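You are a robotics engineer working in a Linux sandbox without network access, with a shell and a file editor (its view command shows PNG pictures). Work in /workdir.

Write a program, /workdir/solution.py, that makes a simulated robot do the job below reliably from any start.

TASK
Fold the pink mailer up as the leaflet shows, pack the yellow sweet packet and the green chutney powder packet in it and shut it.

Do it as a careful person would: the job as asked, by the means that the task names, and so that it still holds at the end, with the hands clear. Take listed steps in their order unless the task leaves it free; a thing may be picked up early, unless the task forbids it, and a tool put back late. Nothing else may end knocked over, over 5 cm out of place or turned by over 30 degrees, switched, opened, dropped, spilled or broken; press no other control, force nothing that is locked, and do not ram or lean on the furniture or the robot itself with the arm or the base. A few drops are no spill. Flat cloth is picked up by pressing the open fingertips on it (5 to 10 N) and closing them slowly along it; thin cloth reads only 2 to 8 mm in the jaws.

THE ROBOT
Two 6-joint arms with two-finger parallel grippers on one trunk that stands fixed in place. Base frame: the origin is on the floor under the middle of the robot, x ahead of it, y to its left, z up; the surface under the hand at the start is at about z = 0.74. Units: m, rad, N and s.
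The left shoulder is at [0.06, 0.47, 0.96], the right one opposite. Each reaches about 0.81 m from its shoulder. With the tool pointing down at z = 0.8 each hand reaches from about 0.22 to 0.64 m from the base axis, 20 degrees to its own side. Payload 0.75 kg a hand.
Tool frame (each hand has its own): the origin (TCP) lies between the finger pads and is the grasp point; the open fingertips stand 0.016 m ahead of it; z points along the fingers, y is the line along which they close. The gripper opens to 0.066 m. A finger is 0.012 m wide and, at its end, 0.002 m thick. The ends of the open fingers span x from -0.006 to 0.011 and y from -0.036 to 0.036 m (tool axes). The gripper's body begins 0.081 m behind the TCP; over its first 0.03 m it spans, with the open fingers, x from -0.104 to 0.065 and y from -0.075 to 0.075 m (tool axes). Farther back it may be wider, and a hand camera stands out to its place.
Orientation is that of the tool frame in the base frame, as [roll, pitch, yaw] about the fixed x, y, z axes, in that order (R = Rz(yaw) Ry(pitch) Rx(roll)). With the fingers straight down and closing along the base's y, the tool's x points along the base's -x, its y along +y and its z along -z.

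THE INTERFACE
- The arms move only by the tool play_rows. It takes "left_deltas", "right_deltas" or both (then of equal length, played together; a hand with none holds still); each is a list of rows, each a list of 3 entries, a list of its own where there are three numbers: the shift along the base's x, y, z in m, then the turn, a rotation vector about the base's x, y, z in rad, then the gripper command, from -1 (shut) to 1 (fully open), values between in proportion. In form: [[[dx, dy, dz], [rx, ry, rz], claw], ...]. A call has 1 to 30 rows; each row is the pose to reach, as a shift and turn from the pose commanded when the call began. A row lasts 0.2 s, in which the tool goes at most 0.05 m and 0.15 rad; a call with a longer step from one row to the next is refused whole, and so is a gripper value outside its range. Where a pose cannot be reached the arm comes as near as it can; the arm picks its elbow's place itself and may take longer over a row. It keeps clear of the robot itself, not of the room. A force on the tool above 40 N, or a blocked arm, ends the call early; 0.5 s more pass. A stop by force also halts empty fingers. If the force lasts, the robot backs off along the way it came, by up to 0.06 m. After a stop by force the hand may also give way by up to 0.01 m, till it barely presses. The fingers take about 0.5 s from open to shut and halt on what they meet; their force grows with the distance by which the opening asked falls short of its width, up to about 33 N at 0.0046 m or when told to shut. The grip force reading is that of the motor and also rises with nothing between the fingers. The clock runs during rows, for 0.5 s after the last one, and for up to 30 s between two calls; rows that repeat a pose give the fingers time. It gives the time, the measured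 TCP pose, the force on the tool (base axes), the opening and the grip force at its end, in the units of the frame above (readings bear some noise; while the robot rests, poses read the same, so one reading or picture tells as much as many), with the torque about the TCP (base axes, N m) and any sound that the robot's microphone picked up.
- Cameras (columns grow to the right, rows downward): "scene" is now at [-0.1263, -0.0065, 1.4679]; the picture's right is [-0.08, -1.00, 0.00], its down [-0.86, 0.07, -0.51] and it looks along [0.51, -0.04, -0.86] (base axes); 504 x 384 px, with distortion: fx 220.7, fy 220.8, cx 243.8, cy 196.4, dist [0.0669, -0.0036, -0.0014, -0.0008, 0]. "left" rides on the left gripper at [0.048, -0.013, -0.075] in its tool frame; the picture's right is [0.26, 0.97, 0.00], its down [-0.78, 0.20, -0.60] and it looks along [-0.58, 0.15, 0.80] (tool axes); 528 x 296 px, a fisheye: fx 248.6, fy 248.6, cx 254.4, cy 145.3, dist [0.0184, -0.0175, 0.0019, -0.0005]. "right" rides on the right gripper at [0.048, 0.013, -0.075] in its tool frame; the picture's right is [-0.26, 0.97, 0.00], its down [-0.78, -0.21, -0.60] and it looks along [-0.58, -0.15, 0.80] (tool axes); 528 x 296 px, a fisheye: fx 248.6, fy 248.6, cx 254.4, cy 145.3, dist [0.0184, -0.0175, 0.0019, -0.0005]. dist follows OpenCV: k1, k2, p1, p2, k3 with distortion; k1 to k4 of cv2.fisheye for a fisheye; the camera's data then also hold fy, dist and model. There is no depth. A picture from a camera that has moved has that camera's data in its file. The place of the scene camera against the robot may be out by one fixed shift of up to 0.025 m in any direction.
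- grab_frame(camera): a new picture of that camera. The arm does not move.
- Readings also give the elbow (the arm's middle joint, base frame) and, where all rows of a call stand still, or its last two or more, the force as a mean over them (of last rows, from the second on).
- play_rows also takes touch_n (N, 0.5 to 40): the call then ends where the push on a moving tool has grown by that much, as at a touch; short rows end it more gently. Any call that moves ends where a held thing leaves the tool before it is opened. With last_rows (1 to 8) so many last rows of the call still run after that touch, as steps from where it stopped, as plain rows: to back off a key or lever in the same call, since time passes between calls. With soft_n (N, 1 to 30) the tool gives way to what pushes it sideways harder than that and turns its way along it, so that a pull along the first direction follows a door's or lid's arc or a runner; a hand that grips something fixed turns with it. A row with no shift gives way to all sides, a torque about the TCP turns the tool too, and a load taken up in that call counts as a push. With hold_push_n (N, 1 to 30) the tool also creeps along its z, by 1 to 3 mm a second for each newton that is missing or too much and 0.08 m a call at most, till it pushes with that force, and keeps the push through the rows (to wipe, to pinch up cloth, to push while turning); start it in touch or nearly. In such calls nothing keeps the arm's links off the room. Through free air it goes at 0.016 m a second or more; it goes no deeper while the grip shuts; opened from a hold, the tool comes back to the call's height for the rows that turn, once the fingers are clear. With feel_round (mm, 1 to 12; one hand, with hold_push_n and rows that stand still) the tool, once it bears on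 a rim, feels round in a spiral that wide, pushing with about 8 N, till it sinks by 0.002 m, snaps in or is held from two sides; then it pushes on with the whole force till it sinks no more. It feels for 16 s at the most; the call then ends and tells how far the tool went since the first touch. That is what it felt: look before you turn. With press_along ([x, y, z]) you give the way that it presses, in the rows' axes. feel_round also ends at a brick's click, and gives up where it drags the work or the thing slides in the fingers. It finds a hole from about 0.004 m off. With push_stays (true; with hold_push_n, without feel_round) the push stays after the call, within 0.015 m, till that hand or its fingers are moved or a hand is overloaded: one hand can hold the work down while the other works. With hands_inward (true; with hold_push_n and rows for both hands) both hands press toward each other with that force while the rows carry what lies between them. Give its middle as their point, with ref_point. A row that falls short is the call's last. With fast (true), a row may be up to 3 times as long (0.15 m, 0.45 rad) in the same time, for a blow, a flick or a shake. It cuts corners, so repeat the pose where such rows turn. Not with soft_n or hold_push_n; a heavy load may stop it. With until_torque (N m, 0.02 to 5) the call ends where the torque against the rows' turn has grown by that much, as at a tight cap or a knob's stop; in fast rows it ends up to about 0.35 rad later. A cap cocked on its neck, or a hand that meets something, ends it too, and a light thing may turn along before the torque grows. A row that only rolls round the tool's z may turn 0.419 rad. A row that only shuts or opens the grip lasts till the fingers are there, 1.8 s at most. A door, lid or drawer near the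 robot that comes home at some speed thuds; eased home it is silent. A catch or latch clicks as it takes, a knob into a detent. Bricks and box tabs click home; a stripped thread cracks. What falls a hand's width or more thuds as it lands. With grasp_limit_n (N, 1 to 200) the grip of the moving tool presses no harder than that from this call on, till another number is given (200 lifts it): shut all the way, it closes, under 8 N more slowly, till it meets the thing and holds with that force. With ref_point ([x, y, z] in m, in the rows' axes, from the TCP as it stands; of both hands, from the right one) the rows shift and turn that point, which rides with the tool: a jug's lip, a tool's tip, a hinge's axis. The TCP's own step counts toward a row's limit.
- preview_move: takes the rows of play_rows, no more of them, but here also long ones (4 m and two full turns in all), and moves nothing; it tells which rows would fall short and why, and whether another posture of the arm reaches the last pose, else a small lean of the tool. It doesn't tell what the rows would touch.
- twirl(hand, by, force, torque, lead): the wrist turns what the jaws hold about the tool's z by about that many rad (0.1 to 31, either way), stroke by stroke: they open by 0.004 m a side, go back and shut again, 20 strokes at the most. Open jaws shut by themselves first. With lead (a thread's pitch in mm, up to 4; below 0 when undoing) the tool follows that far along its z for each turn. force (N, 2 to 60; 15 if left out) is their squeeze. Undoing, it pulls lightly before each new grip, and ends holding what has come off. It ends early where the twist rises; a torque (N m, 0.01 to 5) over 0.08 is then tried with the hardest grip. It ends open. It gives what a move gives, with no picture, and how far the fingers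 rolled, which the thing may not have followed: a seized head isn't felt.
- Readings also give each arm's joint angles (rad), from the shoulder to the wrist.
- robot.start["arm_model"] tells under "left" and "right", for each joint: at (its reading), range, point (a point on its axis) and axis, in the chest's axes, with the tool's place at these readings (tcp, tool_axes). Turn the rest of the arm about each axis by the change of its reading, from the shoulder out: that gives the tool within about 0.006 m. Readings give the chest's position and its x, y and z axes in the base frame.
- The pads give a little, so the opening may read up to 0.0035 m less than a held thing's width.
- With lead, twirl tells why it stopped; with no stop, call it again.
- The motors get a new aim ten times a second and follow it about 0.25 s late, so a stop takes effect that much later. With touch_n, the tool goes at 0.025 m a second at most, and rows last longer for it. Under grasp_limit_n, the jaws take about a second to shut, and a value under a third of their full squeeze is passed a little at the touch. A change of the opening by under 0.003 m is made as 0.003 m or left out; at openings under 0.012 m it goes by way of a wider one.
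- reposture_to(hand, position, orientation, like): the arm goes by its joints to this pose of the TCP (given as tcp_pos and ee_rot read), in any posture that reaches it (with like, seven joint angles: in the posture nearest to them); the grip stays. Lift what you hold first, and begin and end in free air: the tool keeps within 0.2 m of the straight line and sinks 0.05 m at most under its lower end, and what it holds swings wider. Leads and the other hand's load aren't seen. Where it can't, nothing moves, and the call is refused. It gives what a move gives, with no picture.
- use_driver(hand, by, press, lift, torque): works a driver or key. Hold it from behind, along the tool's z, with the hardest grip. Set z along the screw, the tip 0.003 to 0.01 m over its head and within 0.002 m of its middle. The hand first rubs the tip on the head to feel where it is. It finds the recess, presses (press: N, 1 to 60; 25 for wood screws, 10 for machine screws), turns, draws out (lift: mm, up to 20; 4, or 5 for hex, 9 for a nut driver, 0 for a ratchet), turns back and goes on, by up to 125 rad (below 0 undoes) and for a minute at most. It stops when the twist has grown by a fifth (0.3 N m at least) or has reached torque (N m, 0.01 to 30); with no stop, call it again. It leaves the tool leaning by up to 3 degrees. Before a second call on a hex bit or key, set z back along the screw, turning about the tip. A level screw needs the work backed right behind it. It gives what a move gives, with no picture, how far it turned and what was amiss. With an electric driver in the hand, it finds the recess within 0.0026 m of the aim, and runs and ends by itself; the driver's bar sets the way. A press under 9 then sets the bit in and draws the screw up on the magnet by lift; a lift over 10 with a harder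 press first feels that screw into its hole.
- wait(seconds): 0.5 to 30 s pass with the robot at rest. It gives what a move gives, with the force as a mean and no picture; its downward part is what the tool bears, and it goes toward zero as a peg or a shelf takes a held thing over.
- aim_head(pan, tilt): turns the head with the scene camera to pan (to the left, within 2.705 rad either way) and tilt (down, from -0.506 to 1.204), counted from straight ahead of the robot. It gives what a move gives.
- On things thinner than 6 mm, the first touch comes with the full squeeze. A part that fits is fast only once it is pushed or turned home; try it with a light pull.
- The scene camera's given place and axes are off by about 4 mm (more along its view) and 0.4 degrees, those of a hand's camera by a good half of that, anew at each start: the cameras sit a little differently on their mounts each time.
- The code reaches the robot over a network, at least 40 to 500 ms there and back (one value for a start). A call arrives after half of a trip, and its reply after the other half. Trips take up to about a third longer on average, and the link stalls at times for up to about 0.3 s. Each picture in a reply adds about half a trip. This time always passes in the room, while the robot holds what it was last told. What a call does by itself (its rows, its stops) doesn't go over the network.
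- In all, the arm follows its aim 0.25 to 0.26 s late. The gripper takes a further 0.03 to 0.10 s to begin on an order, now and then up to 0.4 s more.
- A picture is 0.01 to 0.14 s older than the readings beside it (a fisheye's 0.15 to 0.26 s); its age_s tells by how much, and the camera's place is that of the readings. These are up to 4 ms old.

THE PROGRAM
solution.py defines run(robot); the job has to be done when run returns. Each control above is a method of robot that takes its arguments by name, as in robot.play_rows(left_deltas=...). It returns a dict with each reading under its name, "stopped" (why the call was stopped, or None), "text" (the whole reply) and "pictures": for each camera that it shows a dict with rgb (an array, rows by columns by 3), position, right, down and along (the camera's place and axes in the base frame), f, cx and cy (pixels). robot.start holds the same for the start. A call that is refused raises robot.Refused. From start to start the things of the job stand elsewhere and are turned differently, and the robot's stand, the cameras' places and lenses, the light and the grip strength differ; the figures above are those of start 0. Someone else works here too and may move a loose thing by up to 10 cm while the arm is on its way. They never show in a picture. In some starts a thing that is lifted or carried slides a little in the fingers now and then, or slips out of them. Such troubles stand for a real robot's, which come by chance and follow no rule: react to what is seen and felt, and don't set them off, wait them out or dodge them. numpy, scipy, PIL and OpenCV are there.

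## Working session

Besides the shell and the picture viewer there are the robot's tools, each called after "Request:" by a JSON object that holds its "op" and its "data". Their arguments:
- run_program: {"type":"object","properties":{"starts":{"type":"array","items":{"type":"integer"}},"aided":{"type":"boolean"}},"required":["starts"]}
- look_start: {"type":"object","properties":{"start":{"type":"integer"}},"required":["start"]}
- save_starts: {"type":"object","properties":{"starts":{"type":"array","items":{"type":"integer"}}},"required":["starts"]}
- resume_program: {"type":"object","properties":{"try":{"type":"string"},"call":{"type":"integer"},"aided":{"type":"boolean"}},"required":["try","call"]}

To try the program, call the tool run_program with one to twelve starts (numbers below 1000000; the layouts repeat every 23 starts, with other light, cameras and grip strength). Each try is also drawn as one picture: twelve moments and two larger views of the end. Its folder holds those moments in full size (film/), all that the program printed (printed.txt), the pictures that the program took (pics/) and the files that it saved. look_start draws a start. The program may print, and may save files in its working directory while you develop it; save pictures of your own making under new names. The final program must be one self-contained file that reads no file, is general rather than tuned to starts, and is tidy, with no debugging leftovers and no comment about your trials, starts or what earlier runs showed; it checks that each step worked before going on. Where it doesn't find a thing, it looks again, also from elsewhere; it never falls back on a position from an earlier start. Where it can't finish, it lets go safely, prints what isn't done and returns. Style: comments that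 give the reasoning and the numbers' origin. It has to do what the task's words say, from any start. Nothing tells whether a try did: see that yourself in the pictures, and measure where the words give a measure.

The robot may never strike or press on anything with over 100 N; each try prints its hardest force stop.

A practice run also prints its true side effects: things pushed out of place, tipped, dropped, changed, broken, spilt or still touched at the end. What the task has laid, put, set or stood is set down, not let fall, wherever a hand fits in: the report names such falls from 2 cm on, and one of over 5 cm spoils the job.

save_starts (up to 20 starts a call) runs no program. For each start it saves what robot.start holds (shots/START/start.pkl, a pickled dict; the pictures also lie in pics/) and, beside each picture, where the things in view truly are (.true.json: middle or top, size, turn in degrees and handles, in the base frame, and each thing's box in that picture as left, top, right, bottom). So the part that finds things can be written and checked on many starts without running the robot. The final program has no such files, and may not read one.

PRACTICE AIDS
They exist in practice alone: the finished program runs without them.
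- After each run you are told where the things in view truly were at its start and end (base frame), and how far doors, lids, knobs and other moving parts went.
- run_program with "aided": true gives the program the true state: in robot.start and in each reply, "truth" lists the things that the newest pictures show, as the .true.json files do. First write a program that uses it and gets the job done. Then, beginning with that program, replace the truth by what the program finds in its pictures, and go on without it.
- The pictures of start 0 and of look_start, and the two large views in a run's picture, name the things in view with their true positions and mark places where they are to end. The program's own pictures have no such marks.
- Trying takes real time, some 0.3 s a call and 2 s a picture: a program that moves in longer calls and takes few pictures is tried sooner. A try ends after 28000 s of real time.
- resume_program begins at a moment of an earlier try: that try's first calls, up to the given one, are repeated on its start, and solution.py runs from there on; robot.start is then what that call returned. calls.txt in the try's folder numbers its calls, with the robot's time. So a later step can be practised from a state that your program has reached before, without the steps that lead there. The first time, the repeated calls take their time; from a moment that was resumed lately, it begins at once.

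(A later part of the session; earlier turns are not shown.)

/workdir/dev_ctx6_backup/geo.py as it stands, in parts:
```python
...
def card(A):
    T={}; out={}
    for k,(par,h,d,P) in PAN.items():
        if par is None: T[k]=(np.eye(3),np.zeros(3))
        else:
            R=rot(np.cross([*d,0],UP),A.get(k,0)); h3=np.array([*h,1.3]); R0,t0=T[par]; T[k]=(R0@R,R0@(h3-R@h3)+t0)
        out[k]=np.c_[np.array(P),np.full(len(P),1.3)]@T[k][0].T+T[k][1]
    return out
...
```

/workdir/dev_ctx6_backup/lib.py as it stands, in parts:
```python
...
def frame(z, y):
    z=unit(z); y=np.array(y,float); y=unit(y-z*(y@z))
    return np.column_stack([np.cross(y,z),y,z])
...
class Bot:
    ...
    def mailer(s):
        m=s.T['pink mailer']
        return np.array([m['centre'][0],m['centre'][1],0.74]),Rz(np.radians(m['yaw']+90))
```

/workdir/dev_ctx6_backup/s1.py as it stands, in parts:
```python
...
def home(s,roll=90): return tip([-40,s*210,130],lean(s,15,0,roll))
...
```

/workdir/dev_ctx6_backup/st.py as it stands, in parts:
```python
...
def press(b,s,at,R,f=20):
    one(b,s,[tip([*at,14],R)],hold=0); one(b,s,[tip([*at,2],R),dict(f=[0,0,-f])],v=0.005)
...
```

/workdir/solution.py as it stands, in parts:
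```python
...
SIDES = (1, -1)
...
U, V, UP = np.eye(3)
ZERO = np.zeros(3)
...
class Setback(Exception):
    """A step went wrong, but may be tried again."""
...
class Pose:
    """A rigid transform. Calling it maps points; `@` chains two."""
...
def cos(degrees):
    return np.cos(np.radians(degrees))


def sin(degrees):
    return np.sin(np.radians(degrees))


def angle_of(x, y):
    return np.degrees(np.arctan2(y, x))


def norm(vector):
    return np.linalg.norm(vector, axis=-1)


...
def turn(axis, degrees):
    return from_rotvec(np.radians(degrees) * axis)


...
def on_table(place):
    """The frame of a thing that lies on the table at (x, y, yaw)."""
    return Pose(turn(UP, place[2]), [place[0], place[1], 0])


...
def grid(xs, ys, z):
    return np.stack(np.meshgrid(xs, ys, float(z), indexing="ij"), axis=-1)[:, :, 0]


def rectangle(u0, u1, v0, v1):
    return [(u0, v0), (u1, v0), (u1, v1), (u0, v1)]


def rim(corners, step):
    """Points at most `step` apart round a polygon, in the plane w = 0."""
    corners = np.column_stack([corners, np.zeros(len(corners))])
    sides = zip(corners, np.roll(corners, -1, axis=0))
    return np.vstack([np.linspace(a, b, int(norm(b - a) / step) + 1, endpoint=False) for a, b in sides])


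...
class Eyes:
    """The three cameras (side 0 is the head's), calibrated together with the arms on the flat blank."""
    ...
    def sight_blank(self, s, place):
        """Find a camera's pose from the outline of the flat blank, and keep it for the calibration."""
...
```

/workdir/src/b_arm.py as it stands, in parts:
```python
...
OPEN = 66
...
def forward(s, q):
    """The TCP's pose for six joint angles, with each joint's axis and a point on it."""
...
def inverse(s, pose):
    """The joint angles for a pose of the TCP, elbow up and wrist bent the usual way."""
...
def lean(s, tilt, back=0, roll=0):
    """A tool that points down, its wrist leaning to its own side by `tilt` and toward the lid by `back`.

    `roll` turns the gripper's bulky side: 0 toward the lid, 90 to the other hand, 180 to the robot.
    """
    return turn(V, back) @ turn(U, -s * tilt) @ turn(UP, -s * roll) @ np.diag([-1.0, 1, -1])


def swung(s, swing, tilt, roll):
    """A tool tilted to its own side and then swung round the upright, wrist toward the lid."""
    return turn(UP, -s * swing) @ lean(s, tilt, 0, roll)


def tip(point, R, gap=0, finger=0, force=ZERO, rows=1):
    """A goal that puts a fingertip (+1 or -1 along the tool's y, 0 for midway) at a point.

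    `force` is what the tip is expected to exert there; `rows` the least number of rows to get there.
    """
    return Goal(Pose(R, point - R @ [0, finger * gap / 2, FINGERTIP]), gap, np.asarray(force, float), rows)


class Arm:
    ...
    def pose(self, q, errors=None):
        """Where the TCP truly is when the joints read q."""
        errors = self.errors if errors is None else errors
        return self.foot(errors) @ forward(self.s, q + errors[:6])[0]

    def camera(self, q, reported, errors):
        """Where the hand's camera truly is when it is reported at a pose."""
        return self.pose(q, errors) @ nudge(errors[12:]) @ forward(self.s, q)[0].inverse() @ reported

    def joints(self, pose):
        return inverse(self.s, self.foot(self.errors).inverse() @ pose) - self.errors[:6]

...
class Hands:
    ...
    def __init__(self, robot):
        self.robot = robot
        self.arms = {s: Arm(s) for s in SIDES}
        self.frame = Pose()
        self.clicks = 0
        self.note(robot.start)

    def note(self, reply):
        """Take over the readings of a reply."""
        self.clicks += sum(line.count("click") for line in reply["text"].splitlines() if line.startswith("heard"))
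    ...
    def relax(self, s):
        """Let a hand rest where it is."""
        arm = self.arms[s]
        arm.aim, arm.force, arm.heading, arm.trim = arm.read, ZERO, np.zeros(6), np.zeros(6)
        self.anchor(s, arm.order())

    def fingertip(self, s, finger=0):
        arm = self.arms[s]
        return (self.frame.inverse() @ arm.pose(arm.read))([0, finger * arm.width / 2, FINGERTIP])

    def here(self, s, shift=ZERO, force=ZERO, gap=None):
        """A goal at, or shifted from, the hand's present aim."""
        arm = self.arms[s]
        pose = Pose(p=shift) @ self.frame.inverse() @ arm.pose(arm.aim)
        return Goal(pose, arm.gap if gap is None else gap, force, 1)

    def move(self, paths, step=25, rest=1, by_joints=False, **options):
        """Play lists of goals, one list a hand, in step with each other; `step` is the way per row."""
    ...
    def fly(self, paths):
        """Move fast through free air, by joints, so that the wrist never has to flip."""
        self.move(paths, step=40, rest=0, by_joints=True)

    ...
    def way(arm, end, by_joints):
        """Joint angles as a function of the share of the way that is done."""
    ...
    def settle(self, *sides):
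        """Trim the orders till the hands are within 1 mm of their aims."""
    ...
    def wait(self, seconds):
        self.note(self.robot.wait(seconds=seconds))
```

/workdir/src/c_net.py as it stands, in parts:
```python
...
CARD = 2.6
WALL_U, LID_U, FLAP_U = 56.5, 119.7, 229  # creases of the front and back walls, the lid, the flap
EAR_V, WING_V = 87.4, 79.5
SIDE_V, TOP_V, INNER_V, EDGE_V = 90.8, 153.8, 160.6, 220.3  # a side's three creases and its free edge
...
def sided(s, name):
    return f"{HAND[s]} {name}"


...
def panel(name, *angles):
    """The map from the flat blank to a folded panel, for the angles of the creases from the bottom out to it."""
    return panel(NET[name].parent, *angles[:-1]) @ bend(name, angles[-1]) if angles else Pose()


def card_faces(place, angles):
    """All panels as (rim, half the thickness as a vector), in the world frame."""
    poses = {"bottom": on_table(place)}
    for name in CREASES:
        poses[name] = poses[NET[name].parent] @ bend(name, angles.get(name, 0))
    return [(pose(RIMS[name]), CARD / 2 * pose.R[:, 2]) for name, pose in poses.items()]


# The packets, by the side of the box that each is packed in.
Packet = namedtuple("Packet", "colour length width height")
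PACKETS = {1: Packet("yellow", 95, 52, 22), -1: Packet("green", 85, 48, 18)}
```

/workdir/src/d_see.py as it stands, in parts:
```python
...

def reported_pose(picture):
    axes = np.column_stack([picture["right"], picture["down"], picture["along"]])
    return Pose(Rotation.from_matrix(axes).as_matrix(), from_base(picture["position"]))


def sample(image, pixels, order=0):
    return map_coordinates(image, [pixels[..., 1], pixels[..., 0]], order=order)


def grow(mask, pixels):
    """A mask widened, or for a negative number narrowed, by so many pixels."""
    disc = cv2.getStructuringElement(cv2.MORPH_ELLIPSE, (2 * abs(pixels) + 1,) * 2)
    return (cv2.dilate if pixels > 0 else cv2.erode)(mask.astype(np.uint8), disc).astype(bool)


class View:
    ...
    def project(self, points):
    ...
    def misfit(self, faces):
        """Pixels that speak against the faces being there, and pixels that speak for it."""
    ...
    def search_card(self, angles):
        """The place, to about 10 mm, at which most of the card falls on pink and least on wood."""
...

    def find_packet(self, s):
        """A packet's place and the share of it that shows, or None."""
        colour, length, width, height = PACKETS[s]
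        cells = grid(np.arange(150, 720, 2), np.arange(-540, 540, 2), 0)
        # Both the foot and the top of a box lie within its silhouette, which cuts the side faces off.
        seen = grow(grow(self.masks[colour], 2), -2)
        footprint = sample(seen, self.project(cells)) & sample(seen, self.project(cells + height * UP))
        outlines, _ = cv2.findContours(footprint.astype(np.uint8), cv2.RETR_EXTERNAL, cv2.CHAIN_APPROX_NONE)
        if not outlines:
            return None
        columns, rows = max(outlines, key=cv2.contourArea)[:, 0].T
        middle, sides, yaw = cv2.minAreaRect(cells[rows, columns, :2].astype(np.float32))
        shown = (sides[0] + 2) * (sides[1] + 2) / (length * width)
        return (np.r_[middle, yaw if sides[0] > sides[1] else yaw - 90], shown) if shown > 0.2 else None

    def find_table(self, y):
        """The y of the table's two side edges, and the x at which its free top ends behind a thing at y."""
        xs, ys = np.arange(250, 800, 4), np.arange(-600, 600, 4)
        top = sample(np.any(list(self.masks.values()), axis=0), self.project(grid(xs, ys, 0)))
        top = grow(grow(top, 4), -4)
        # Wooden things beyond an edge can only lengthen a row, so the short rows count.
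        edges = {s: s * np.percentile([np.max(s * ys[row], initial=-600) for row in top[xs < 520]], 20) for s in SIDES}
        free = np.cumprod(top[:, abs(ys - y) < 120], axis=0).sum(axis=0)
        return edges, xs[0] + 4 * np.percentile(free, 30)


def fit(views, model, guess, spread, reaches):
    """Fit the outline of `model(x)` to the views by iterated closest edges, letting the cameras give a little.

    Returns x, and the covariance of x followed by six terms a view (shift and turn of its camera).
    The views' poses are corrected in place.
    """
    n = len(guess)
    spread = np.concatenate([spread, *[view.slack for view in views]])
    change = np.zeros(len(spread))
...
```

```bash
cd /workdir && python3 - <<'EOF'
p='src/d_see.py'; t=open(p).read()
a=t.index('    def find_table(self'); b=t.index('def fit(views')
t=t[:a]+'''    def bare_table(self):
        """Which of the `TOP_CELLS` are table top with nothing on it that stays there."""
        top = grow(grow(sample(np.any(list(self.masks.values()), axis=0), self.project(TOP_CELLS)), 3), -3)
        xs, ys = TOP_CELLS[:, 0, 0], TOP_CELLS[0, :, 1]
        for s in SIDES:
            # Wooden things beyond a side edge can only lengthen a row, so the short rows give that edge.
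            edge = np.percentile([np.max(s * ys[row], initial=0) for row in top[xs < 520]], 20)
            top[:, s * ys > edge] = False
        return np.logical_and.accumulate(top, axis=0)  # the pictures on the leaflet are pink too


'''+t[b:]
t=t.replace('def find_packet(self, s):','def find_packet(self, packet):').replace('= PACKETS[s]','= packet')
t=t.replace('def reported_pose','TOP_CELLS = grid(np.arange(280, 800, 4), np.arange(-600, 600, 4), 0)\n\n\ndef reported_pose')
open(p,'w').write(t)
p='src/c_net.py'; t=open(p).read()
t=t[:t.index('# The packets, by')]+'''Packet = namedtuple("Packet", "colour length width height")
PACKETS = (Packet("yellow", 95, 52, 22), Packet("green", 85, 48, 18))


'''
open(p,'w').write(t)
p='src/b_arm.py'; t=open(p).read()
t=t.replace('''        self.note(robot.start)
''','''        self.note(robot.start)
        for s in SIDES:
            self.relax(s)
''')
open(p,'w').write(t)
EOF
cat > src/f_job.py <<'EOF'
# ------------------------------------------------------------------------------------ shared moves

# The mailer is folded with its middle this far ahead: nearer, the hands would meet the robot's
# platform at the front wall; farther, they would not get behind the back wall.
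WORK_X = 385
HOLD = 20  # N: the holding fingertip's push; with less the blank spins round it


def require(condition, trouble):
    if not condition:
        raise Setback(trouble)


def polar(outward, radius, angle):
    """A vector that is raised from a level direction by an angle."""
    return radius * (cos(angle) * outward + sin(angle) * UP)


def touch(face, u, v, R, push=0, off=0):
    """A goal for the shut fingertips (12 by 4 mm) against the outside of a folded panel, or `off` it."""
    inward = face.R[:, 2]
    return tip(face([u, v, -off - abs(inward @ R) @ [6, 2, 0]]), R, force=push * inward)


def lookout(s):
    """Where a hand waits between steps: clear of the card in any state, its camera on the mailer."""
    return tip([-10, s * 215, 150], lean(s, 35, 5, 90), OPEN)


class Job(Hands):
    """The hands, together with what is known of the table, the mailer and the packets."""

    def __init__(self, robot):
        super().__init__(robot)
        self.eyes = Eyes(self)
        self.place = None  # of the mailer
        self.angles = {}  # of the creases that have left the table
        self.packets, self.seen_at, self.parking = {}, {}, {}  # by the hand that looks after each packet
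        self.work_y = self.leaflet_x = None

    def set_place(self, place):
        self.place, self.frame = np.array(place, float), on_table(place)

    def look(self, *sides):
        """Measure the mailer's place and creases with the head's camera and those of some hands."""
        views = [self.eyes.view(s) for s in (*sides, 0)]
        names = list(self.angles)

        def model(x):
            return card_faces(x[:3], dict(zip(names, x[3:])))

        guess = np.r_[self.place, list(self.angles.values())]
        x, _ = fit(views, model, guess, [15, 15, 5] + [8] * len(names), (25, 18, 12, 8, 5, 3, 3))
        self.set_place(x[:3])
        self.angles = dict(zip(names, x[3:]))
        return views

    def inspect(self, expected):
        """Take both hands to their lookouts and measure the mailer, given the angles that a step should leave."""
        self.fly({s: [lookout(s)] for s in SIDES})
        self.angles.update(expected)
        return self.look(*SIDES)

    def hold(self, s, u, v, R):
        """Pin the card to the table with the shut fingertips, and see how far that has shifted it."""
        self.move({s: [tip([u, v, 14], R)]}, rest=0)
        self.move({s: [tip([u, v, 2], R), tip([u, v, 2], R, force=-HOLD * UP)]}, step=5)
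        self.look()

    def lift_off(self, s, height):
        """The path on which a hand stops pushing and rises."""
        return [self.here(s), self.here(s, height * UP)]

    def scoop(self, s, u, crease, length, top, push):
        """Bend up a flat panel that points to side s, so that a finger fits under it afterwards.

        A fingertip is too blunt to get under flat card. It pushes on the cut edge, toward the crease,
        and lifts it by friction. The other hand holds the blank and pushes the opposite way.
        """
        R, outward, hinge = lean(s, 15), s * V, np.array([u, s * crease, 0])
        edge = hinge + length * outward
        self.move({s: [tip(edge + 5 * outward + 14 * UP, R, OPEN, s)]}, rest=0)
        for depth in (3, 6):
            self.move({s: [tip(edge + 5 * outward - depth * UP, R, OPEN, s)]}, step=4)
            landed = self.fingertip(s, s) - edge
            if landed[2] > 1 - depth:
                break
        # The arm sticks while its tip is on the table, so the jaw's own motor brings the tip to the edge.
        gap = min(OPEN, OPEN - 2 * (landed @ outward + 1.5) / cos(15))
        self.move({s: [tip(edge - 1.5 * outward + (landed[2] - 1.5) * UP, R, gap, s, -push * outward, rows=4)],
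                   -s: [self.here(-s, force=push * outward - HOLD * UP)]}, rest=2)
        angles = np.linspace(5, top, int(top / 7) + 1)
        self.move({s: [tip(hinge + polar(outward, length - 1.5, a), R, gap, s,
                           polar(outward, -push, a) + polar(outward, 2, a + 90), rows=2) for a in angles],
                   -s: [self.here(-s, force=push * cos(a) * outward - HOLD * UP) for a in angles]}, step=4, rest=4)
        self.move({s: [tip(hinge + polar(outward, length + 3, top - 8), R, gap, s, rows=3)],
                   -s: [self.here(-s, force=-HOLD * UP)]})


EOF
cat > src/g_setup.py <<'EOF'
# ------------------------------------------------------------------------------------ getting ready

PARKING_X = WORK_X + 205  # the hands work close to the table up to 150 mm beyond the mailer's middle

# Views of the blank for the calibration: the point (u, |v|) looked at, the fingertips' distance from it,
# and the tool's tilt, back and roll. They span the postures in which the hands work.
HIGH_VIEWS = ((10, 150, 150, 35, 5, 90), (60, 140, 130, 15, -5, 160), (150, 130, 130, 15, 0, 20))
LOW_VIEWS = ((20, 170, 110, 55, 10, 70), (170, 110, 110, 50, 0, 0), (-10, 160, 90, 15, 0, 0),
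             (0, 200, 90, 0, -8, -80), (130, 130, 80, 10, -10, 100), (-60, 120, 90, 30, 0, 165))


def survey(job):
    """Find the blank and the room on the table, with the arms out of the head's view."""
    job.frame = Pose()
    job.fly({s: [tip([300, s * 400, 250], lean(s, 0, 0, 60), OPEN)] for s in SIDES})
    view = job.eyes.view()
    place, _ = fit([view], lambda x: card_faces(x, {}), view.search_card({}), [20, 20, 10], (20, 14, 8, 5, 3))
    against, agreeing = view.misfit(card_faces(place, {}))
    require(against < 0.05 * agreeing, "the flat mailer is not in view")
    job.set_place(place)
    calibrate(job, HIGH_VIEWS)

    view.pose = job.eyes.camera(0, None, reported_pose(view.picture), job.eyes.head_error)
    bare = view.bare_table()
    xs, ys = TOP_CELLS[:, 0, 0], TOP_CELLS[0, :, 1]
    # As near the robot's middle as the table allows: a fingertip has to land beside each side flap.
    job.work_y = np.clip(0, ys[bare[0]].min() + 270, ys[bare[0]].max() - 270)
    job.leaflet_x = xs[0] + 4 * np.percentile(bare[:, abs(ys - job.work_y) < 100].sum(axis=0), 10)
    free = bare & ~sample(view.masks["pink"], view.project(TOP_CELLS))
    room = 4 * cv2.distanceTransform(free.astype(np.uint8), cv2.DIST_L2, 5)[abs(xs - PARKING_X) < 40].min(axis=0)
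    for s in SIDES:
        merit = np.minimum(room, 60) - 0.2 * abs(s * (ys - job.work_y) - 280)
        job.parking[s] = np.array([PARKING_X, ys[merit.argmax()], 0])
    found = [(view.find_packet(packet), packet) for packet in PACKETS]
    require(all(sighting for sighting, _ in found), "a packet is not in view")
    for s, (sighting, packet) in zip(SIDES, sorted(found, key=lambda pair: -pair[0][0][1])):
        job.packets[s], job.seen_at[s] = packet, sighting[0]


def calibrate(job, views):
    """Show the blank to the cameras and solve for the errors of both arms, which are some degrees a joint."""
    good = dict.fromkeys(SIDES, 0)
    for u, v, distance, *posture in views:
        # In the tool's axes, the camera has its best view along (-0.33, 0, 0.94), past the fingertips.
        job.fly({s: [tip([u, s * v, 0] - distance * lean(s, *posture) @ [-0.33, 0, 0.94], lean(s, *posture), OPEN)]
                 for s in SIDES})
        job.wait(0.5)  # the fisheye's picture lags
        for s in SIDES:
            good[s] += job.eyes.sight_blank(s, job.place)
    job.fly({s: [lookout(s)] for s in SIDES})
    require(job.eyes.sight_blank(0, job.place) and min(good.values()) > len(views) / 2, "the blank's outline is unclear")
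    job.set_place(job.eyes.calibrate(job.place))


def drag(job, u, v, goal):
    """Slide the blank to a place with two fingertips at (u, +-v): they grip the card better than the table does."""
    def pressing(s, height, force=0):
        return tip([u, s * v, height], lean(s, 15, 0, 70), force=-force * UP)

    job.fly({s: [pressing(s, 60)] for s in SIDES})
    job.look()
    job.move({s: [pressing(s, 14)] for s in SIDES}, rest=0)
    job.move({s: [pressing(s, 2), pressing(s, 2, 4)] for s in SIDES}, step=5)
    # Away from the leaflet first, so that the lid does not swing into it.
    places = [[min(job.place[0], goal[0]), *job.place[1:]], *np.linspace(job.place, goal, 5)[1:]]
    shifts = [job.frame.inverse() @ on_table([min(x, goal[0]), y, yaw]) for x, y, yaw in places]
    job.move({s: [pressing(s, 2, 4)._replace(pose=shift @ pressing(s, 2).pose) for shift in shifts] for s in SIDES},
             step=10)
    for arm in job.arms.values():
        arm.aim = arm.read  # the arms trail; left to catch up, they would flick the card
    job.move({s: job.lift_off(s, 40) for s in SIDES}, rest=0)
    job.set_place(goal)
    job.inspect({})
    require(norm(job.place[:2] - goal[:2]) < 15 and abs(job.place[2]) < 4, "the blank did not follow the fingers")


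def square_up(job):
    """Turn the blank to face the robot, 25 mm short of the leaflet, and calibrate finely there."""
    drag(job, 40, 135, np.array([min(330, job.leaflet_x - 310), job.work_y, 0]))
    calibrate(job, LOW_VIEWS)


def move_up(job):
    drag(job, 0, 135, np.array([WORK_X + 3, job.work_y, 0]))


EOF
cat > src/h_packets.py <<'EOF'
# ------------------------------------------------------------------------------------ the packets

GRIP = 5  # N: carries a packet and leaves no dent
PLATFORM_X, PLATFORM_TOP = 180, 93  # the robot's platform overhangs the table
GRIPPER_CORNERS = np.array([[x, y * s, z] for x, y, z in ((-25, 75, -81), (20, 75, -81), (64, 25, -74), (-110, 25, -97))
                            for s in SIDES])


def over(place, back, height, gap):
    """A goal for jaws astride a packet at a place, the wrist leaning along the packet by `back`."""
    return tip([*place[:2], height], turn(UP, place[2]) @ lean(1, 0, back, 180), gap)


def ease(job, s, goals):
    """How well an arm can follow goals in the world frame; below 0 it cannot."""
    arm = job.arms[s]
    corners = np.vstack([goal.pose(GRIPPER_CORNERS) for goal in goals])
    platform = np.maximum(corners[:, 0] - PLATFORM_X, corners[:, 2] - PLATFORM_TOP).min()
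    jump = abs(np.diff([arm.joints(goal.pose) for goal in goals], axis=0)).max()
    return min(*[arm.room(goal.pose) for goal in goals], (platform - 5) / 100, 2 - jump)


def hover(place, back):
    """From here the hand's camera sees the whole of a packet."""
    return over([*on_table(place)(25 * U)[:2], place[2]], back, 75, OPEN)


def pick(job, s, place, back):
    """Grip a packet that was seen at a place, after a close look; returns where the jaws took it."""
    packet = job.packets[s]
    job.fly({s: [over(place, back, 130, OPEN), hover(place, back)]})
    job.wait(0.5)
    sighting = job.eyes.view(s).find_packet(packet)
    require(sighting, f"the {packet.colour} packet has gone")
    job.seen_at[s] = sighting[0]
    change = sighting[0] - place
    change[2] = (change[2] + 90) % 180 - 90
    require(norm(change) < 25, f"the {packet.colour} packet has moved")
    place = place + change
    job.move({s: [over(place, back, 35, OPEN)]})
    job.move({s: [over(place, back, 4.5, OPEN)]}, step=12)
    job.move({s: [over(place, back, 4.5, 0)]}, rest=6, grasp_limit_n=GRIP)
    require_held(job, s)
    return place


def require_held(job, s):
    packet = job.packets[s]
    require(abs(job.arms[s].width - packet.width) < 8, f"the {packet.colour} packet is not in the jaws")


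def let_go(job, s, gap):
    job.arms[s].gap = job.arms[s].width
    job.move({s: [job.here(s, gap=gap)._replace(rows=2)]}, rest=3)
    job.move({s: [job.here(s, 35 * UP)]}, step=15, rest=0, grasp_limit_n=200)


def park(job, s):
    """Carry a packet, just above the table, to its corner beside the leaflet."""
    def route(start, end, back):
        corner = np.array([start[0], s * max(s * start[1], s * end[1]), start[2]])  # round the mailer, not over it
        return [over(place, back, 18, 0) for place in (start, *np.linspace(corner, end, 7))]

    job.frame = Pose()
    seen, spot = job.seen_at[s], job.parking[s]
    plans = [(seen + [0, 0, half], spot + [0, 0, end], back) for back in (-20, -10, 0, 10, 20) for half in (0, 180)
             for end in range(-360, 361, 180) if abs(seen[2] + half - end) <= 180]
    start, end, back = max(plans, key=lambda plan: min(0.3, ease(job, s, route(*plan))) - abs(plan[2]) / 500)
    require(ease(job, s, route(start, end, back)) > 0, f"the {job.packets[s].colour} packet is out of reach")
    job.move({s: route(pick(job, s, start, back), end, back)}, step=20)
    require_held(job, s)
    job.move({s: [over(end, back, 4, 0)]}, step=6)
    let_go(job, s, OPEN)
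    job.seen_at[s] = spot
    job.fly({s: [over(end, back, 130, OPEN)]})
    job.set_place(job.place)
    job.fly({s: [lookout(s)]})


def clear_way(job):
    """Park the packets that lie where the card or the hands will pass."""
    for s, packet in job.packets.items():
        corners = on_table(job.seen_at[s])(rim(rectangle(-1, 1, -1, 1), 9) * [packet.length / 2, packet.width / 2, 0])
        if corners[:, 0].min() < WORK_X + 145 or (s * (corners[:, 1] - job.work_y)).min() < 165:
            park(job, s)


def pack(job, s):
    """Lay a packet in its half of the box, against the back wall, so that the flap finds room in front of it."""
    packet, back = job.packets[s], -15
    job.frame = Pose()
    start = max((job.seen_at[s] + [0, 0, half] for half in (0, 180)),
                key=lambda place: ease(job, s, [hover(place, back), over(place, back, 4, 0)]))
    job.move({s: [over(pick(job, s, start, back), back, 40, 0)]}, step=15)
    require_held(job, s)
    job.set_place(job.place)
    job.fly({s: [over([-15, s * 220, 0], back, 50, 0), over([-15, s * 190, 0], back, 85, 0)]})
    job.look()
    job.move({s: [over([-5, s * 29, 0], back, 85, 0)]})
    require_held(job, s)
    u = WALL_U - packet.length / 2
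    job.move({s: [over([at, s * 29, 0], back, height, 0) for at, height in ((0, 75), (0, 12), (u, 10), (u, 6.5))]},
             step=12)
    let_go(job, s, packet.width + 4)
    job.move({s: [over([-5, s * 29, 0], back, 90, packet.width + 4), over([-15, s * 150, 0], back, 120, OPEN)]},
             step=20, rest=0)
    job.inspect({})
    del job.packets[s]


EOF
cat > src/i_body.py <<'EOF'
# ------------------------------------------------------------------------------------ the box's body

# A crease that is held at an angle for 10 s springs back to 0.6 of it. From there it can be opened by
# about 16 degrees and stays where it is left. So a wall that is to stand upright is bent to 153 degrees.
OVERBEND = 153
SETTING_TIME = 11


def fork(s, angle, radius, v, pitch=0, dip=0, gap=OPEN, push=0, follow=180):
    """A goal for open jaws that come from the side, the lower fingertip behind the back wall or the lid.

    `radius` counts from the back wall's crease. The tool turns with the wall up to the angle `follow`;
    it points toward the crease by `pitch` and toward the card's outside by `dip`.
    """
    wall = panel("back wall", angle)
    R = panel("back wall", min(angle, follow)).R @ turn(U, s * dip) @ swung(s, pitch, 90, 0)
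    return tip(wall([WALL_U + radius, s * v, 0 if angle else CARD / 2]), R, gap, s, push * wall.R[:, 2])


def lift_lid(job, s):
    """Get a finger under the lid by way of its wing, and bend the back wall so far that both stay in the air."""
    holder = lean(-s, 25, -10, 170)
    job.fly({-s: [tip([170, -s * 45, 70], holder)], s: [tip([180, s * 140, 70], lean(s, 15), OPEN, s)]})
    job.hold(-s, 170, -s * 45, holder)
    job.scoop(s, 180, WING_V, 53.3, top=34, push=4.5)
    holder = lean(-s, 15, 0, 160)
    job.move({s: [tip([178, s * 145, 25], lean(s, 35), OPEN, s), tip([178, s * 145, 8], lean(s, 61), OPEN, s)],
              -s: [job.here(-s, 25 * UP), tip([-15, -s * 20, 30], holder)]}, rest=0)
    job.hold(-s, -15, -s * 20, holder)
    job.move({s: [fork(s, *at) for at in ((0, 121, 140, 0, 29), (0, 121, 112, 0, 29), (8, 121, 105, 0, 24),
                                          (16, 119, 92, 0, 17), (24, 114, 75, 5, 12))]}, step=8)
    job.move({s: [fork(s, *at, 10) for at in ((36, 104, 62, 12), (55, 92, 62, 18), (72, 88, 66, 22), (88, 88, 66, 22))]},
             step=12)
    job.wait(4)
    job.move({s: [fork(s, *at, 10) for at in ((70, 88, 66, 22), (52, 88, 66, 20), (36, 100, 68, 18), (36, 125, 165, 18))]},
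             step=20)
    job.move({-s: job.lift_off(-s, 50)}, rest=0)
    job.inspect({"back wall": 43, "lid": 0, "flap": 0, sided(s, "wing"): 12, sided(-s, "wing"): 0,
                 "left back ear": 0, "right back ear": 0})


def start_front_wall(job, s):
    """Get a finger under the front wall by way of its ear, and bend it enough to leave a gap below its edge."""
    def under(angle, v, dip, force=ZERO):
        point = [-WALL_U, s * v, CARD / 2] + polar(-U, 44, angle)
        return tip(point, turn(V, 0.85 * angle) @ lean(s, 90 - dip), OPEN, s, force)

    holder = lean(-s, 37, 3, -150)
    job.fly({-s: [tip([-42, -s * 12, 60], holder)], s: [tip([-82, s * 143, 70], lean(s, 15), OPEN, s)]})
    job.hold(-s, -42, -s * 12, holder)
    job.scoop(s, -82, EAR_V, 50.3, top=28, push=4)
    job.move({s: [tip([-100, s * 148, 25], lean(s, 35), OPEN, s), tip([-100, s * 148, 8], lean(s, 61), OPEN, s),
                  under(0, 144, 29)]}, rest=0)
    job.move({s: [under(0, 95, 29)]}, step=8)
    job.move({s: [under(8, 92, 27, 3 * UP), under(20, 91, 23, 3.5 * UP + U), under(32, 91, 20, 3.2 * UP + 1.8 * U)]},
             step=6)
    job.wait(4)
    job.move({s: [under(20, 91, 23), under(10, 94, 27), under(6, 150, 28)]}, step=15, rest=0)
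    job.move({s: [tip([-96, s * 160, 70], lean(s, 30), OPEN, s)],
              -s: [job.here(-s, 25 * UP), tip([25, -s * 18, 28], holder)]}, rest=0)
    job.angles.update({"front wall": 15, sided(s, "front ear"): 12, sided(-s, "front ear"): 0})


def fold_front_wall(job, s):
    """Hook a finger under the front wall's edge, raise it and overbend it."""
    def behind(angle, tilt, gap, radius, depth=0, force=ZERO):
        point = panel("front wall", angle)([-WALL_U - radius, s * 38, 0]) - depth * UP
        return tip(point, lean(s, tilt, -8, -90), gap, s, force)

    def pushing(angle, push):
        return behind(angle, 22, 22, 52, force=polar(-U, push, angle + 90))

    start_front_wall(job, s)
    job.hold(-s, 25, -s * 18, lean(-s, 37, 3, -150))
    job.fly({s: [tip([-126, s * 38, 50], lean(s, 0, -8, -90), 50, s)]})
    job.move({s: [tip([-124, s * 38, 3], lean(s, 0, -8, -90), 50, s)]}, rest=0)
    job.move({s: [behind(14, 0, 50, 63, 12, 2 * U), behind(30, 0, 50, 62, 12, 2 * U + 2 * UP)]}, step=5)
    job.move({s: [behind(45, 5, 46, 61, 12, 2.5 * U + 1.5 * UP), behind(60, 12, 40, 60, 12, 2.5 * U + 1.5 * UP),
                  behind(75, 20, 34, 60, 11, 3 * U), behind(90, 22, 28, 52, 0, 3 * U),
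                  behind(105, 22, 24, 52, 0, 3 * U), pushing(120, 3.8)]}, step=8)
    job.move({s: [pushing(angle, angle / 31) for angle in (130, 140, OVERBEND)]}, step=5)
    job.settle(s)
    job.wait(SETTING_TIME)
    job.move({s: [pushing(135, 2), behind(110, 22, 28, 52), behind(90, 22, 34, 53), behind(78, 22, 46, 56),
                  behind(78, 22, 46, 56, -40)]}, step=12, rest=0)
    job.move({-s: job.lift_off(-s, 75)}, rest=0)
    job.inspect({"front wall": 90, "left front ear": -20, "right front ear": -20})


def on_back_wall(s, angle, radius=54, v=72, push=0, off=0):
    """The tool swings as the wall goes over, to keep the gripper's body off the lid."""
    R = swung(s, *[np.interp(angle, (70, OVERBEND), ends) for ends in ((27, 22), (62, 38), (75, 65))])
    return touch(panel("back wall", angle), WALL_U + radius, s * v, R, push, off)


def on_front_wall(s, angle, radius=55, v=70, push=0, off=0):
    return touch(panel("front wall", angle), -WALL_U - radius, s * v, lean(s, 12, -14), push, off)


def fold_back_wall(job, s):
    """Raise the back wall with open jaws till a fingertip fits behind it, then overbend it with that."""
    holder = lean(-s, 50, 0, 70)  # on the far side flap: the lid sweeps over all of the bottom
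    job.fly({-s: [tip([0, -s * 160, 90], holder), tip([0, -s * 142, 40], holder)],
             s: [tip([-30, s * 190, 110], lean(s, 30), OPEN), fork(s, 28, 110, 175, 18, 10, 54)]})
    job.hold(-s, 0, -s * 142, holder)
    job.move({s: [fork(s, *at, 54) for at in ((28, 88, 66, 18, 10), (45, 76, 68, 20, 8), (65, 60, 70, 24, 4),
                                              (90, 56, 72, 25, 0))]}, step=12)
    job.move({s: [fork(s, angle, 56, 72, 25, 0, 54, 2.5, 95) for angle in (105, 120, 130)]}, step=8)
    job.wait(3)
    job.move({s: [*[fork(s, angle, 56, 72, 25, 0, 54, 0, 95) for angle in (110, 90, 75, 62)],
                  fork(s, 62, 90, 165, 25, 0, 54)]}, step=15, rest=0)
    job.move({s: [on_back_wall(s, 66, 70, 150, off=10), on_back_wall(s, 66, off=6)]}, rest=0)
    job.move({s: [on_back_wall(s, angle, push=(angle - 60) / 20) for angle in (75, 90, 105, 120, 130, 140)]}, step=8)
    job.move({s: [on_back_wall(s, OVERBEND, push=5)]}, step=5)
    job.settle(s)
    job.wait(SETTING_TIME)
    job.move({s: [*[on_back_wall(s, angle, push=max(0, angle - 110) / 15) for angle in (135, 120, 105, 90, 80)],
                  on_back_wall(s, 80, 70, 160, off=8)]}, step=15, rest=0)
    job.move({s: [job.here(s, 60 * UP + 30 * s * V)], -s: job.lift_off(-s, 50)}, rest=0)
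    job.inspect({"back wall": 91, "left back ear": -20, "right back ear": -20})


def ear_tool(s, end, angle):
    return swung(s, -max(angle, 0) / 6, 54, 8) if end == "back" else swung(s, -7, 57, 88)


def fold_ear(job, s, end):
    """Sweep an ear inward with the shut fingertips and overbend it."""
    def on_ear(angle, push=0, off=0, radius=38):
        wall = job.angles[f"{end} wall"]
        face = panel(sided(s, f"{end} ear"), wall if angle < 100 else min(wall, 86), angle)
        u = (WALL_U + 20) * (1 if end == "back" else -1)
        return touch(face, u, s * (EAR_V + radius), ear_tool(s, end, angle), push, off)

    job.move({s: [on_ear(0, off=20, radius=85), on_ear(-22, off=12, radius=75), on_ear(-28, off=12)]}, rest=0)
    job.move({s: [on_ear(angle, 0.5 + angle / 120) for angle in (-15, 10, 30, 50, 70, 90)]}, step=12)
    job.move({s: [on_ear(angle, 1.8) for angle in (105, 120, 135, 148)]}, step=8)
    job.wait(SETTING_TIME)
    job.move({s: [*[on_ear(angle) for angle in (120, 100, 80, 70)], on_ear(70, off=40)]}, step=15, rest=0)
    job.move({s: [tip([0, s * 170, 60], ear_tool(s, "back", 0))]}, rest=0)
    job.angles[sided(s, f"{end} ear")] = 88


def fold_ears(job, s):
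    """Fold in both ears of one side, and after the last ones set the two walls upright."""
    holder = lean(-s, 18, -4, 160)
    job.fly({-s: [tip([-50, -s * 170, 100], lean(-s, 25, -8, 150)), tip([-20, -s * 25, 95], holder)],
             s: [tip([-40, s * 170, 100], lean(s, 25, 0, 90)), tip([-90, s * 175, 90], ear_tool(s, "front", 0))]})
    job.hold(-s, -14, -s * 20, holder)
    fold_ear(job, s, "front")
    if job.angles["back wall"] > 83:
        # The ear of an upright wall would catch on the side flap with its lower edge: lean the wall back.
        R = swung(s, -18, 54, 8)
        job.move({s: [tip([25, s * 125, 50], R), tip([38, s * 76, 40], R)]}, rest=0)
        job.move({s: [tip([59, s * 76, 40], R, force=1.5 * U)]}, step=6)
        job.move({s: [tip([35, s * 76, 42], R), tip([20, s * 130, 55], R), tip([0, s * 170, 60], ear_tool(s, "back", 0))]},
                 rest=0)
        job.angles["back wall"] = 79
    fold_ear(job, s, "back")
    job.angles.update({"front wall": 78, "back wall": 78})
    if job.angles[sided(-s, "back ear")] > 45:
        for on_wall in (on_back_wall, on_front_wall):
            job.move({s: [on_wall(s, 72, v=150, off=10), on_wall(s, 72, off=4)]}, rest=0)
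            job.move({s: [on_wall(s, 82, push=0.5), on_wall(s, 90.5, push=1.2)]}, step=5, rest=2)
            job.move({s: [on_wall(s, 80, off=3), on_wall(s, 80, v=150, off=10),
                          tip([0, s * 170, 60], lean(s, 48, 0, 60))]}, rest=0)
        job.angles.update({"front wall": 90, "back wall": 90})
    job.move({-s: job.lift_off(-s, 90)}, rest=0)
    job.inspect({})


def raise_side(job, s):
    """Scoop a side's inner wall, get a finger under it and stand the outer wall up."""
    def under(angle, kink, radius=32, push=0):
        face = panel(sided(s, "inner wall"), angle, kink / 2, kink / 2)
        return tip(face([0, s * (INNER_V + radius), 0]), lean(s, 61), OPEN, s, push * face.R[:, 2])

    holder = lean(-s, 12, 0, 160)
    job.fly({-s: [tip([-30, -s * 130, 150], lean(-s, 20, 0, 140)), tip([-10, -s * 22, 130], holder)],
             s: [tip([-20, s * 190, 150], lean(s, 20, 0, 60), OPEN, s), tip([0, s * 226, 60], lean(s, 15), OPEN, s)]})
    job.hold(-s, -5, -s * 22, holder)
    job.scoop(s, 0, 157, EDGE_V - 157, top=60, push=3.5)
    job.move({s: [tip([0, s * v, w], lean(s, tilt), OPEN, s) for v, w, tilt in ((232, 35, 35), (230, 12, 61), (222, 5, 61))]},
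             rest=0)
    job.move({s: [under(0, 10)]}, step=8)
    job.move({s: [under(angle, 15 + angle / 8, push=0.7 + angle / 180) for angle in (8, 20, 32, 45, 60, 75, 85, 95)]},
             step=12)
    job.wait(10)
    job.move({s: [under(80, 20), under(60, 15), under(42, 12), under(36, 12, 90)]}, step=20, rest=0)
    job.move({-s: job.lift_off(-s, 135)}, rest=0)
    job.inspect({sided(s, "outer wall"): 52, sided(s, "wall top"): 10, sided(s, "inner wall"): 10})


def roll_sides(job):
    """Roll both inner walls over the ears at once, so that the pushes cancel, and click their tabs home.

    The inner fingertip bends the wall while the outer one backs the outer wall.
    """
    def tool(s, tilt):
        return turn(U, -s * tilt) @ lean(s, 0, np.interp(tilt, (12, 33), (-25, 0)))  # upright, it would meet the lid

    def rolling(s, outer, top, inner, radius, tilt, push=0, off=0):
        face = panel(sided(s, "inner wall"), outer, top, inner)
        point = face([4, s * (INNER_V + radius), -off])
        gap = OPEN if top + inner < 100 else min(OPEN, (93 - s * point[1]) / cos(tilt))
        return tip(point, tool(s, tilt), gap, -s, push * face.R[:, 2])

    def roll(*stages):
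        job.move({s: [rolling(s, *stage) for stage in stages] for s in SIDES}, step=6)

    def astride(s, v, w, gap, press=0, rows=1):
        return tip([4, s * v, w], tool(s, 3), gap, force=-press * UP, rows=rows)

    job.fly({s: [rolling(s, 48, 5, 10, 100, 45, off=45)] for s in SIDES})
    job.move({s: [rolling(s, 48, 5, 10, 25, 50, off=14)] for s in SIDES}, rest=0)
    # The crease at the wall's top has to give first, or the tabs miss their slots: push close to it.
    roll((52, 8, 15, 20, 50), (70, 10, 20, 14, 50, 0.5), (85, 10, 22, 9, 50, 1), (91, 15, 25, 7, 50, 2))
    roll((91, 35, 28, 7, 48, 5), (91, 55, 30, 8, 46, 5))
    roll((91, 75, 30, 10, 44, 4.5), (91, 95, 30, 13, 42, 4))
    job.wait(8)
    roll((91, 93, 32, 28, 34, 3), (90, 92, 42, 40, 22, 2.5))
    roll((90, 90, 55, 50, 12, 2), (90, 88, 68, 55, 6, 2))
    job.move({s: [astride(s, 80, 9, 26, rows=2)] for s in SIDES}, rest=0)
    job.move({s: [astride(s, 87.4, 12, 0, rows=3)] for s in SIDES}, rest=4)
    job.wait(3)
    # A light pinch that slides down the double wall draws the tabs into the slots.
    job.move({s: [astride(s, 87.4, 12, 0)] for s in SIDES}, rest=3, grasp_limit_n=7)
    job.move({s: [astride(s, 87.4, 8, 0, 8, rows=4)] for s in SIDES}, rest=3)
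    job.move({s: [astride(s, 87.4, 5, 0, 14, rows=4)] for s in SIDES}, rest=3)
    job.move({s: [astride(s, 87.4, 9, 26, rows=2)] for s in SIDES}, rest=2)
    job.move({s: [astride(s, 87.4, 80, 26), astride(s, 84.5, 80, 0, rows=2), astride(s, 84.5, 71, 0)] for s in SIDES},
             step=12, rest=0, grasp_limit_n=200)
    for s in SIDES:
        job.move({s: [astride(s, 84.5, 66, 0, 16)]}, rest=4)
    job.move({s: [*job.lift_off(s, 20), tip([-30, s * 130, 130], lean(s, 15, -15, 30))] for s in SIDES}, rest=0)
    job.inspect({sided(s, name): 90 for s in SIDES for name in ("outer wall", "wall top", "inner wall")})


EOF
cat > src/j_lid.py <<'EOF'
# ------------------------------------------------------------------------------------ the lid

def bend_flap(job):
    """Pinch the flap of the upright lid from both sides and roll it forward.

    It is not overbent: its spring against the front wall is what will keep the lid shut.
    """
    def pinching(s, angle, gap, v=59, press=0, rows=1):
        point = panel("flap", 90, 0, angle)([FLAP_U + 35, s * v, CARD / 2])
        return tip(point, turn(V, -angle) @ lean(s, 90, 0, -90), gap, force=-press * UP, rows=rows)

    job.fly({s: [tip([20, s * 170, 170], lean(s, 50, 0, -20), 40), pinching(s, 0, 40, 150)] for s in SIDES})
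    job.move({s: [pinching(s, 0, 40)] for s in SIDES}, step=15)
    job.move({s: [pinching(s, 0, 0, rows=2)] for s in SIDES}, rest=3)
    job.move({s: [pinching(s, angle, 0, press=3) for angle in (0, 15, 30, 45, 60, 75, 90, 103)] for s in SIDES}, step=8)
    job.wait(8)
    job.move({s: [pinching(s, 90, 0, press=3), pinching(s, 75, 0, press=3), pinching(s, 62, 0),
                  pinching(s, 62, 24, rows=2), pinching(s, 62, 24, 150)] for s in SIDES}, step=15)
    job.inspect({"flap": 55})


# How each hand pinches its wing: tilt, distance from the lid's hinge and from the wing's crease.
# The two differ so that the grippers pass each other when the wings are folded in.
WING_PINCH = {1: (28, 73, 42), -1: (29, 45, 33)}


def on_wing(s, angle, gap, lid=0, off=0, press=0, rows=1):
    tilt, along, radius = WING_PINCH[s]
    R = turn(V, -lid) @ turn(UP, s * angle) @ lean(s, tilt, 0, 90)
    point = panel(sided(s, "wing"), 90, lid, angle)([LID_U + along, s * (WING_V + radius), CARD / 2])
    return tip(point - off * R[:, 2], R, gap, force=-press * UP, rows=rows)


def enter_wings(job):
    """Pinch both wings, fold them in and, still holding them, tip the lid till they are between the side walls."""
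    job.fly({s: [tip([20, s * 200, 170], lean(s, 50), 40), on_wing(s, 3, 40, off=65)] for s in SIDES})
    job.move({s: [on_wing(s, 3, 40)] for s in SIDES}, step=15)
    job.move({s: [on_wing(s, 3, 0, rows=2)] for s in SIDES}, rest=3)
    job.set_place([WORK_X + 2, job.place[1], 0])  # the pinch also pulls the box back into place
    job.move({s: [on_wing(s, angle, 0) for angle in (15, 30, 45, 60, 72, 82, 93)] for s in SIDES}, step=8)
    job.move({s: [on_wing(s, 93, 0, lid) for lid in (8, 16, 24, 33, 40)] for s in SIDES}, step=8)


def tuck_flap(job):
    """Change from the wings to lid and flap, one hand at a time, steer the flap behind the front wall and press."""
    s = -1  # the hand that is deeper in the box lets go first
    flap_tool, lid_tool = lean(s, 16, -24, 90), lean(-s, 48, 15, 90)

    def on_flap(lid, flap, push=0, radius=38, off=0):
        return touch(panel("flap", 90, lid, flap), FLAP_U + radius, 0, flap_tool, push, off)

    def on_lid(lid, push=0, brace=0, off=0):
        """Open jaws astride the hinge: one tip presses the lid, the other keeps the box from sliding back."""
        heel, slope = np.array([WALL_U + 3, 0, 55]), polar(U, 1, 90 + lid)
        hinge = panel("lid", 90, lid)([LID_U, 0, -4.5]) - heel
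        span = hinge + slope * (np.sqrt(OPEN**2 - hinge @ hinge + (hinge @ slope)**2) - hinge @ slope)
        R = turn(V, angle_of(-span[0], span[2])) @ lean(-s, 58, 0, 90)
        return tip(heel - off * R[:, 2], R, OPEN, -s, -brace * U - push * sin(lid) * UP)

    def steer(*stages):
        flap = [on_flap(*stage) for stage in stages]
        job.move({s: flap, -s: [on_lid(stage[0], 2.6, goal.force[0]) for stage, goal in zip(stages, flap)]}, step=5)

    job.move({s: [on_wing(s, 89, 0, 40), on_wing(s, 89, 12, 40, rows=3)],
              -s: [on_wing(-s, 89, 0, 40), on_wing(-s, 89, 0, 41, press=1.5)]}, rest=2)
    job.move({s: [on_wing(s, 88, 12, 40, 60), on_wing(s, 60, 12, 25, 85)]}, step=15, rest=0)
    job.fly({s: [tip([-30, s * 150, 180], lean(s, 25, -15, 60)), on_flap(39, 56, off=30)]})
    job.move({s: [on_flap(39, 56, off=8), on_flap(39, 60, 1)]}, step=10)
    job.move({-s: [on_wing(-s, 89, 10, 41, rows=3)]}, rest=2)
    job.move({-s: [on_wing(-s, 88, 10, 41, 40), on_wing(-s, 55, 12, 30, 70)]}, step=15, rest=0)
    job.fly({-s: [tip([-20, -s * 150, 160], lean(-s, 25, -10, 20)), tip([30, -s * 130, 140], lid_tool, OPEN)]})
    job.angles.update({"lid": 39, "flap": 60, "left wing": 88, "right wing": 88})
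    job.look(-s)
    job.fly({-s: [on_lid(39, off=40)]})
    job.move({-s: [on_lid(39, off=1)]}, step=8)
    steer((41, 60, 1), (45, 70, 1.4), (50, 85, 2))
    steer((52, 100, 2.3), (53, 113, 2.5))
    job.settle(*SIDES)
    steer((58, 113, 2.4), (63, 113, 2.4))
    steer((68, 109, 2))
    job.move({s: [on_flap(69, 97, 0, 36, 4), tip([-85, s * 30, 100], flap_tool)],
              -s: [on_lid(70, 3), on_lid(74, 3.5)]}, step=8)
    job.move({-s: [on_lid(80, 4.5), on_lid(86, 5), on_lid(91, 7)]}, step=5)
    job.wait(12)
    job.move({-s: [on_lid(90), on_lid(90, off=50), tip([20, -s * 170, 140], lid_tool, OPEN)]}, rest=0)
    job.inspect({"lid": 90, "flap": 90})


def shut_lid(job):
    enter_wings(job)
    tuck_flap(job)


EOF
cat > src/k_run.py <<'EOF'
# ------------------------------------------------------------------------------------ the job

STEPS = (
    ("find the things", survey),
    ("make room", clear_way),
    ("square the blank up", square_up),
    ("lift the lid", lift_lid, 1),
    ("move the blank into reach", move_up),
    ("fold the front wall", fold_front_wall, 1),
    ("fold the back wall", fold_back_wall, 1),
    ("fold the left ears", fold_ears, 1),
    ("fold the right ears", fold_ears, -1),
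    ("raise the right side", raise_side, -1),
    ("raise the left side", raise_side, 1),
    ("roll the sides in", roll_sides),
    ("pack the left packet", pack, 1),
    ("pack the right packet", pack, -1),
    ("bend the flap", bend_flap),
    ("shut the lid", shut_lid),
)


def run(robot):
    job = Job(robot)
    for name, step, *arguments in STEPS:
        step(job, *arguments)
EOF
./mk2; for r in 025 037 039 045 046; do ls runs/$r*; tail -12 runs/$r*/solution.py | grep -A12 "def run"; done 2>&1 | cut -c1-260
```

```text
calls.txt
film.png
log.pkl
printed.txt
solution.py
states.pkl
def run(robot):
    b=Bot(robot); cal3(b); b.mailer()
    for s in (1,-1): b.sync(HAND[s],*b.world(np.array([0,s*0.16,0.2]),lean(s,10)))
    lift_lid(b,1)
    if b.T['back wall']['now']<20: return
    b.mailer(); drag(b,0.39,0); b.pic('scene'); b.ang(); b.mailer(); b.show('dragged'); front_wall(b,1)
calls.txt
film.png
log.pkl
printed.txt
solution.py
states.pkl
def run(robot):
    b=restore(robot,'025_start3',33); start_front(b,-1); front_wall(b,-1); b.pic('scene'); b.mailer(); b.show('front')
    if b.T['front wall']['now']>60: back_wall(b,1); b.pic('scene'); b.ang(); b.mailer(); b.show('walls')
calls.txt
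film.png
log.pkl
printed.txt
solution.py
states.pkl
def run(robot):
    b=restore(robot,'037_start3',92)
    for a in b.arm.values(): a.bias[:]=0
    one(b,1,[tip([60,200,120],lean(1,20,0,60))],hold=0)
    carry(b,1,'yellow sweet packet',np.array([150,250,4]),0,52); b.show('parked')
    ears(b,1); b.show('left ears'); ears(b,-1,True); b.pic('scene'); b.ang(); b.mailer(); b.show('ears')
    raise_side(b,-1); b.pic('scene'); b.ang(); b.mailer(); b.show('right up')
    raise_side(b,1); b.pic('scene'); b.ang(); b.mailer(); b.show('sides up')
    roll_sides(b)
calls.txt
film.png
log.pkl
printed.txt
solution.py
states.pkl
calls.txt
film
film.png
log.pkl
pics
printed.txt
solution.py
states.pkl
def run(robot):
    b=restore(robot,'045_start3',220); b.mailer()
    b.T['yellow sweet packet']={'centre':[0.539,0.218,0.751],'yaw':-156}; b.T['green chutney powder packet']={'centre':[0.551,-0.204,0.751],'yaw':-39}
    pack(b,1,'yellow sweet packet',95,52); pack(b,-1,'green chutney powder packet',85,48); b.mailer(); b.show('packed')
    bend_flap(b); b.mailer(); bend_wings(b); b.mailer(); enter_wings(b); b.mailer(); tuck(b)
```

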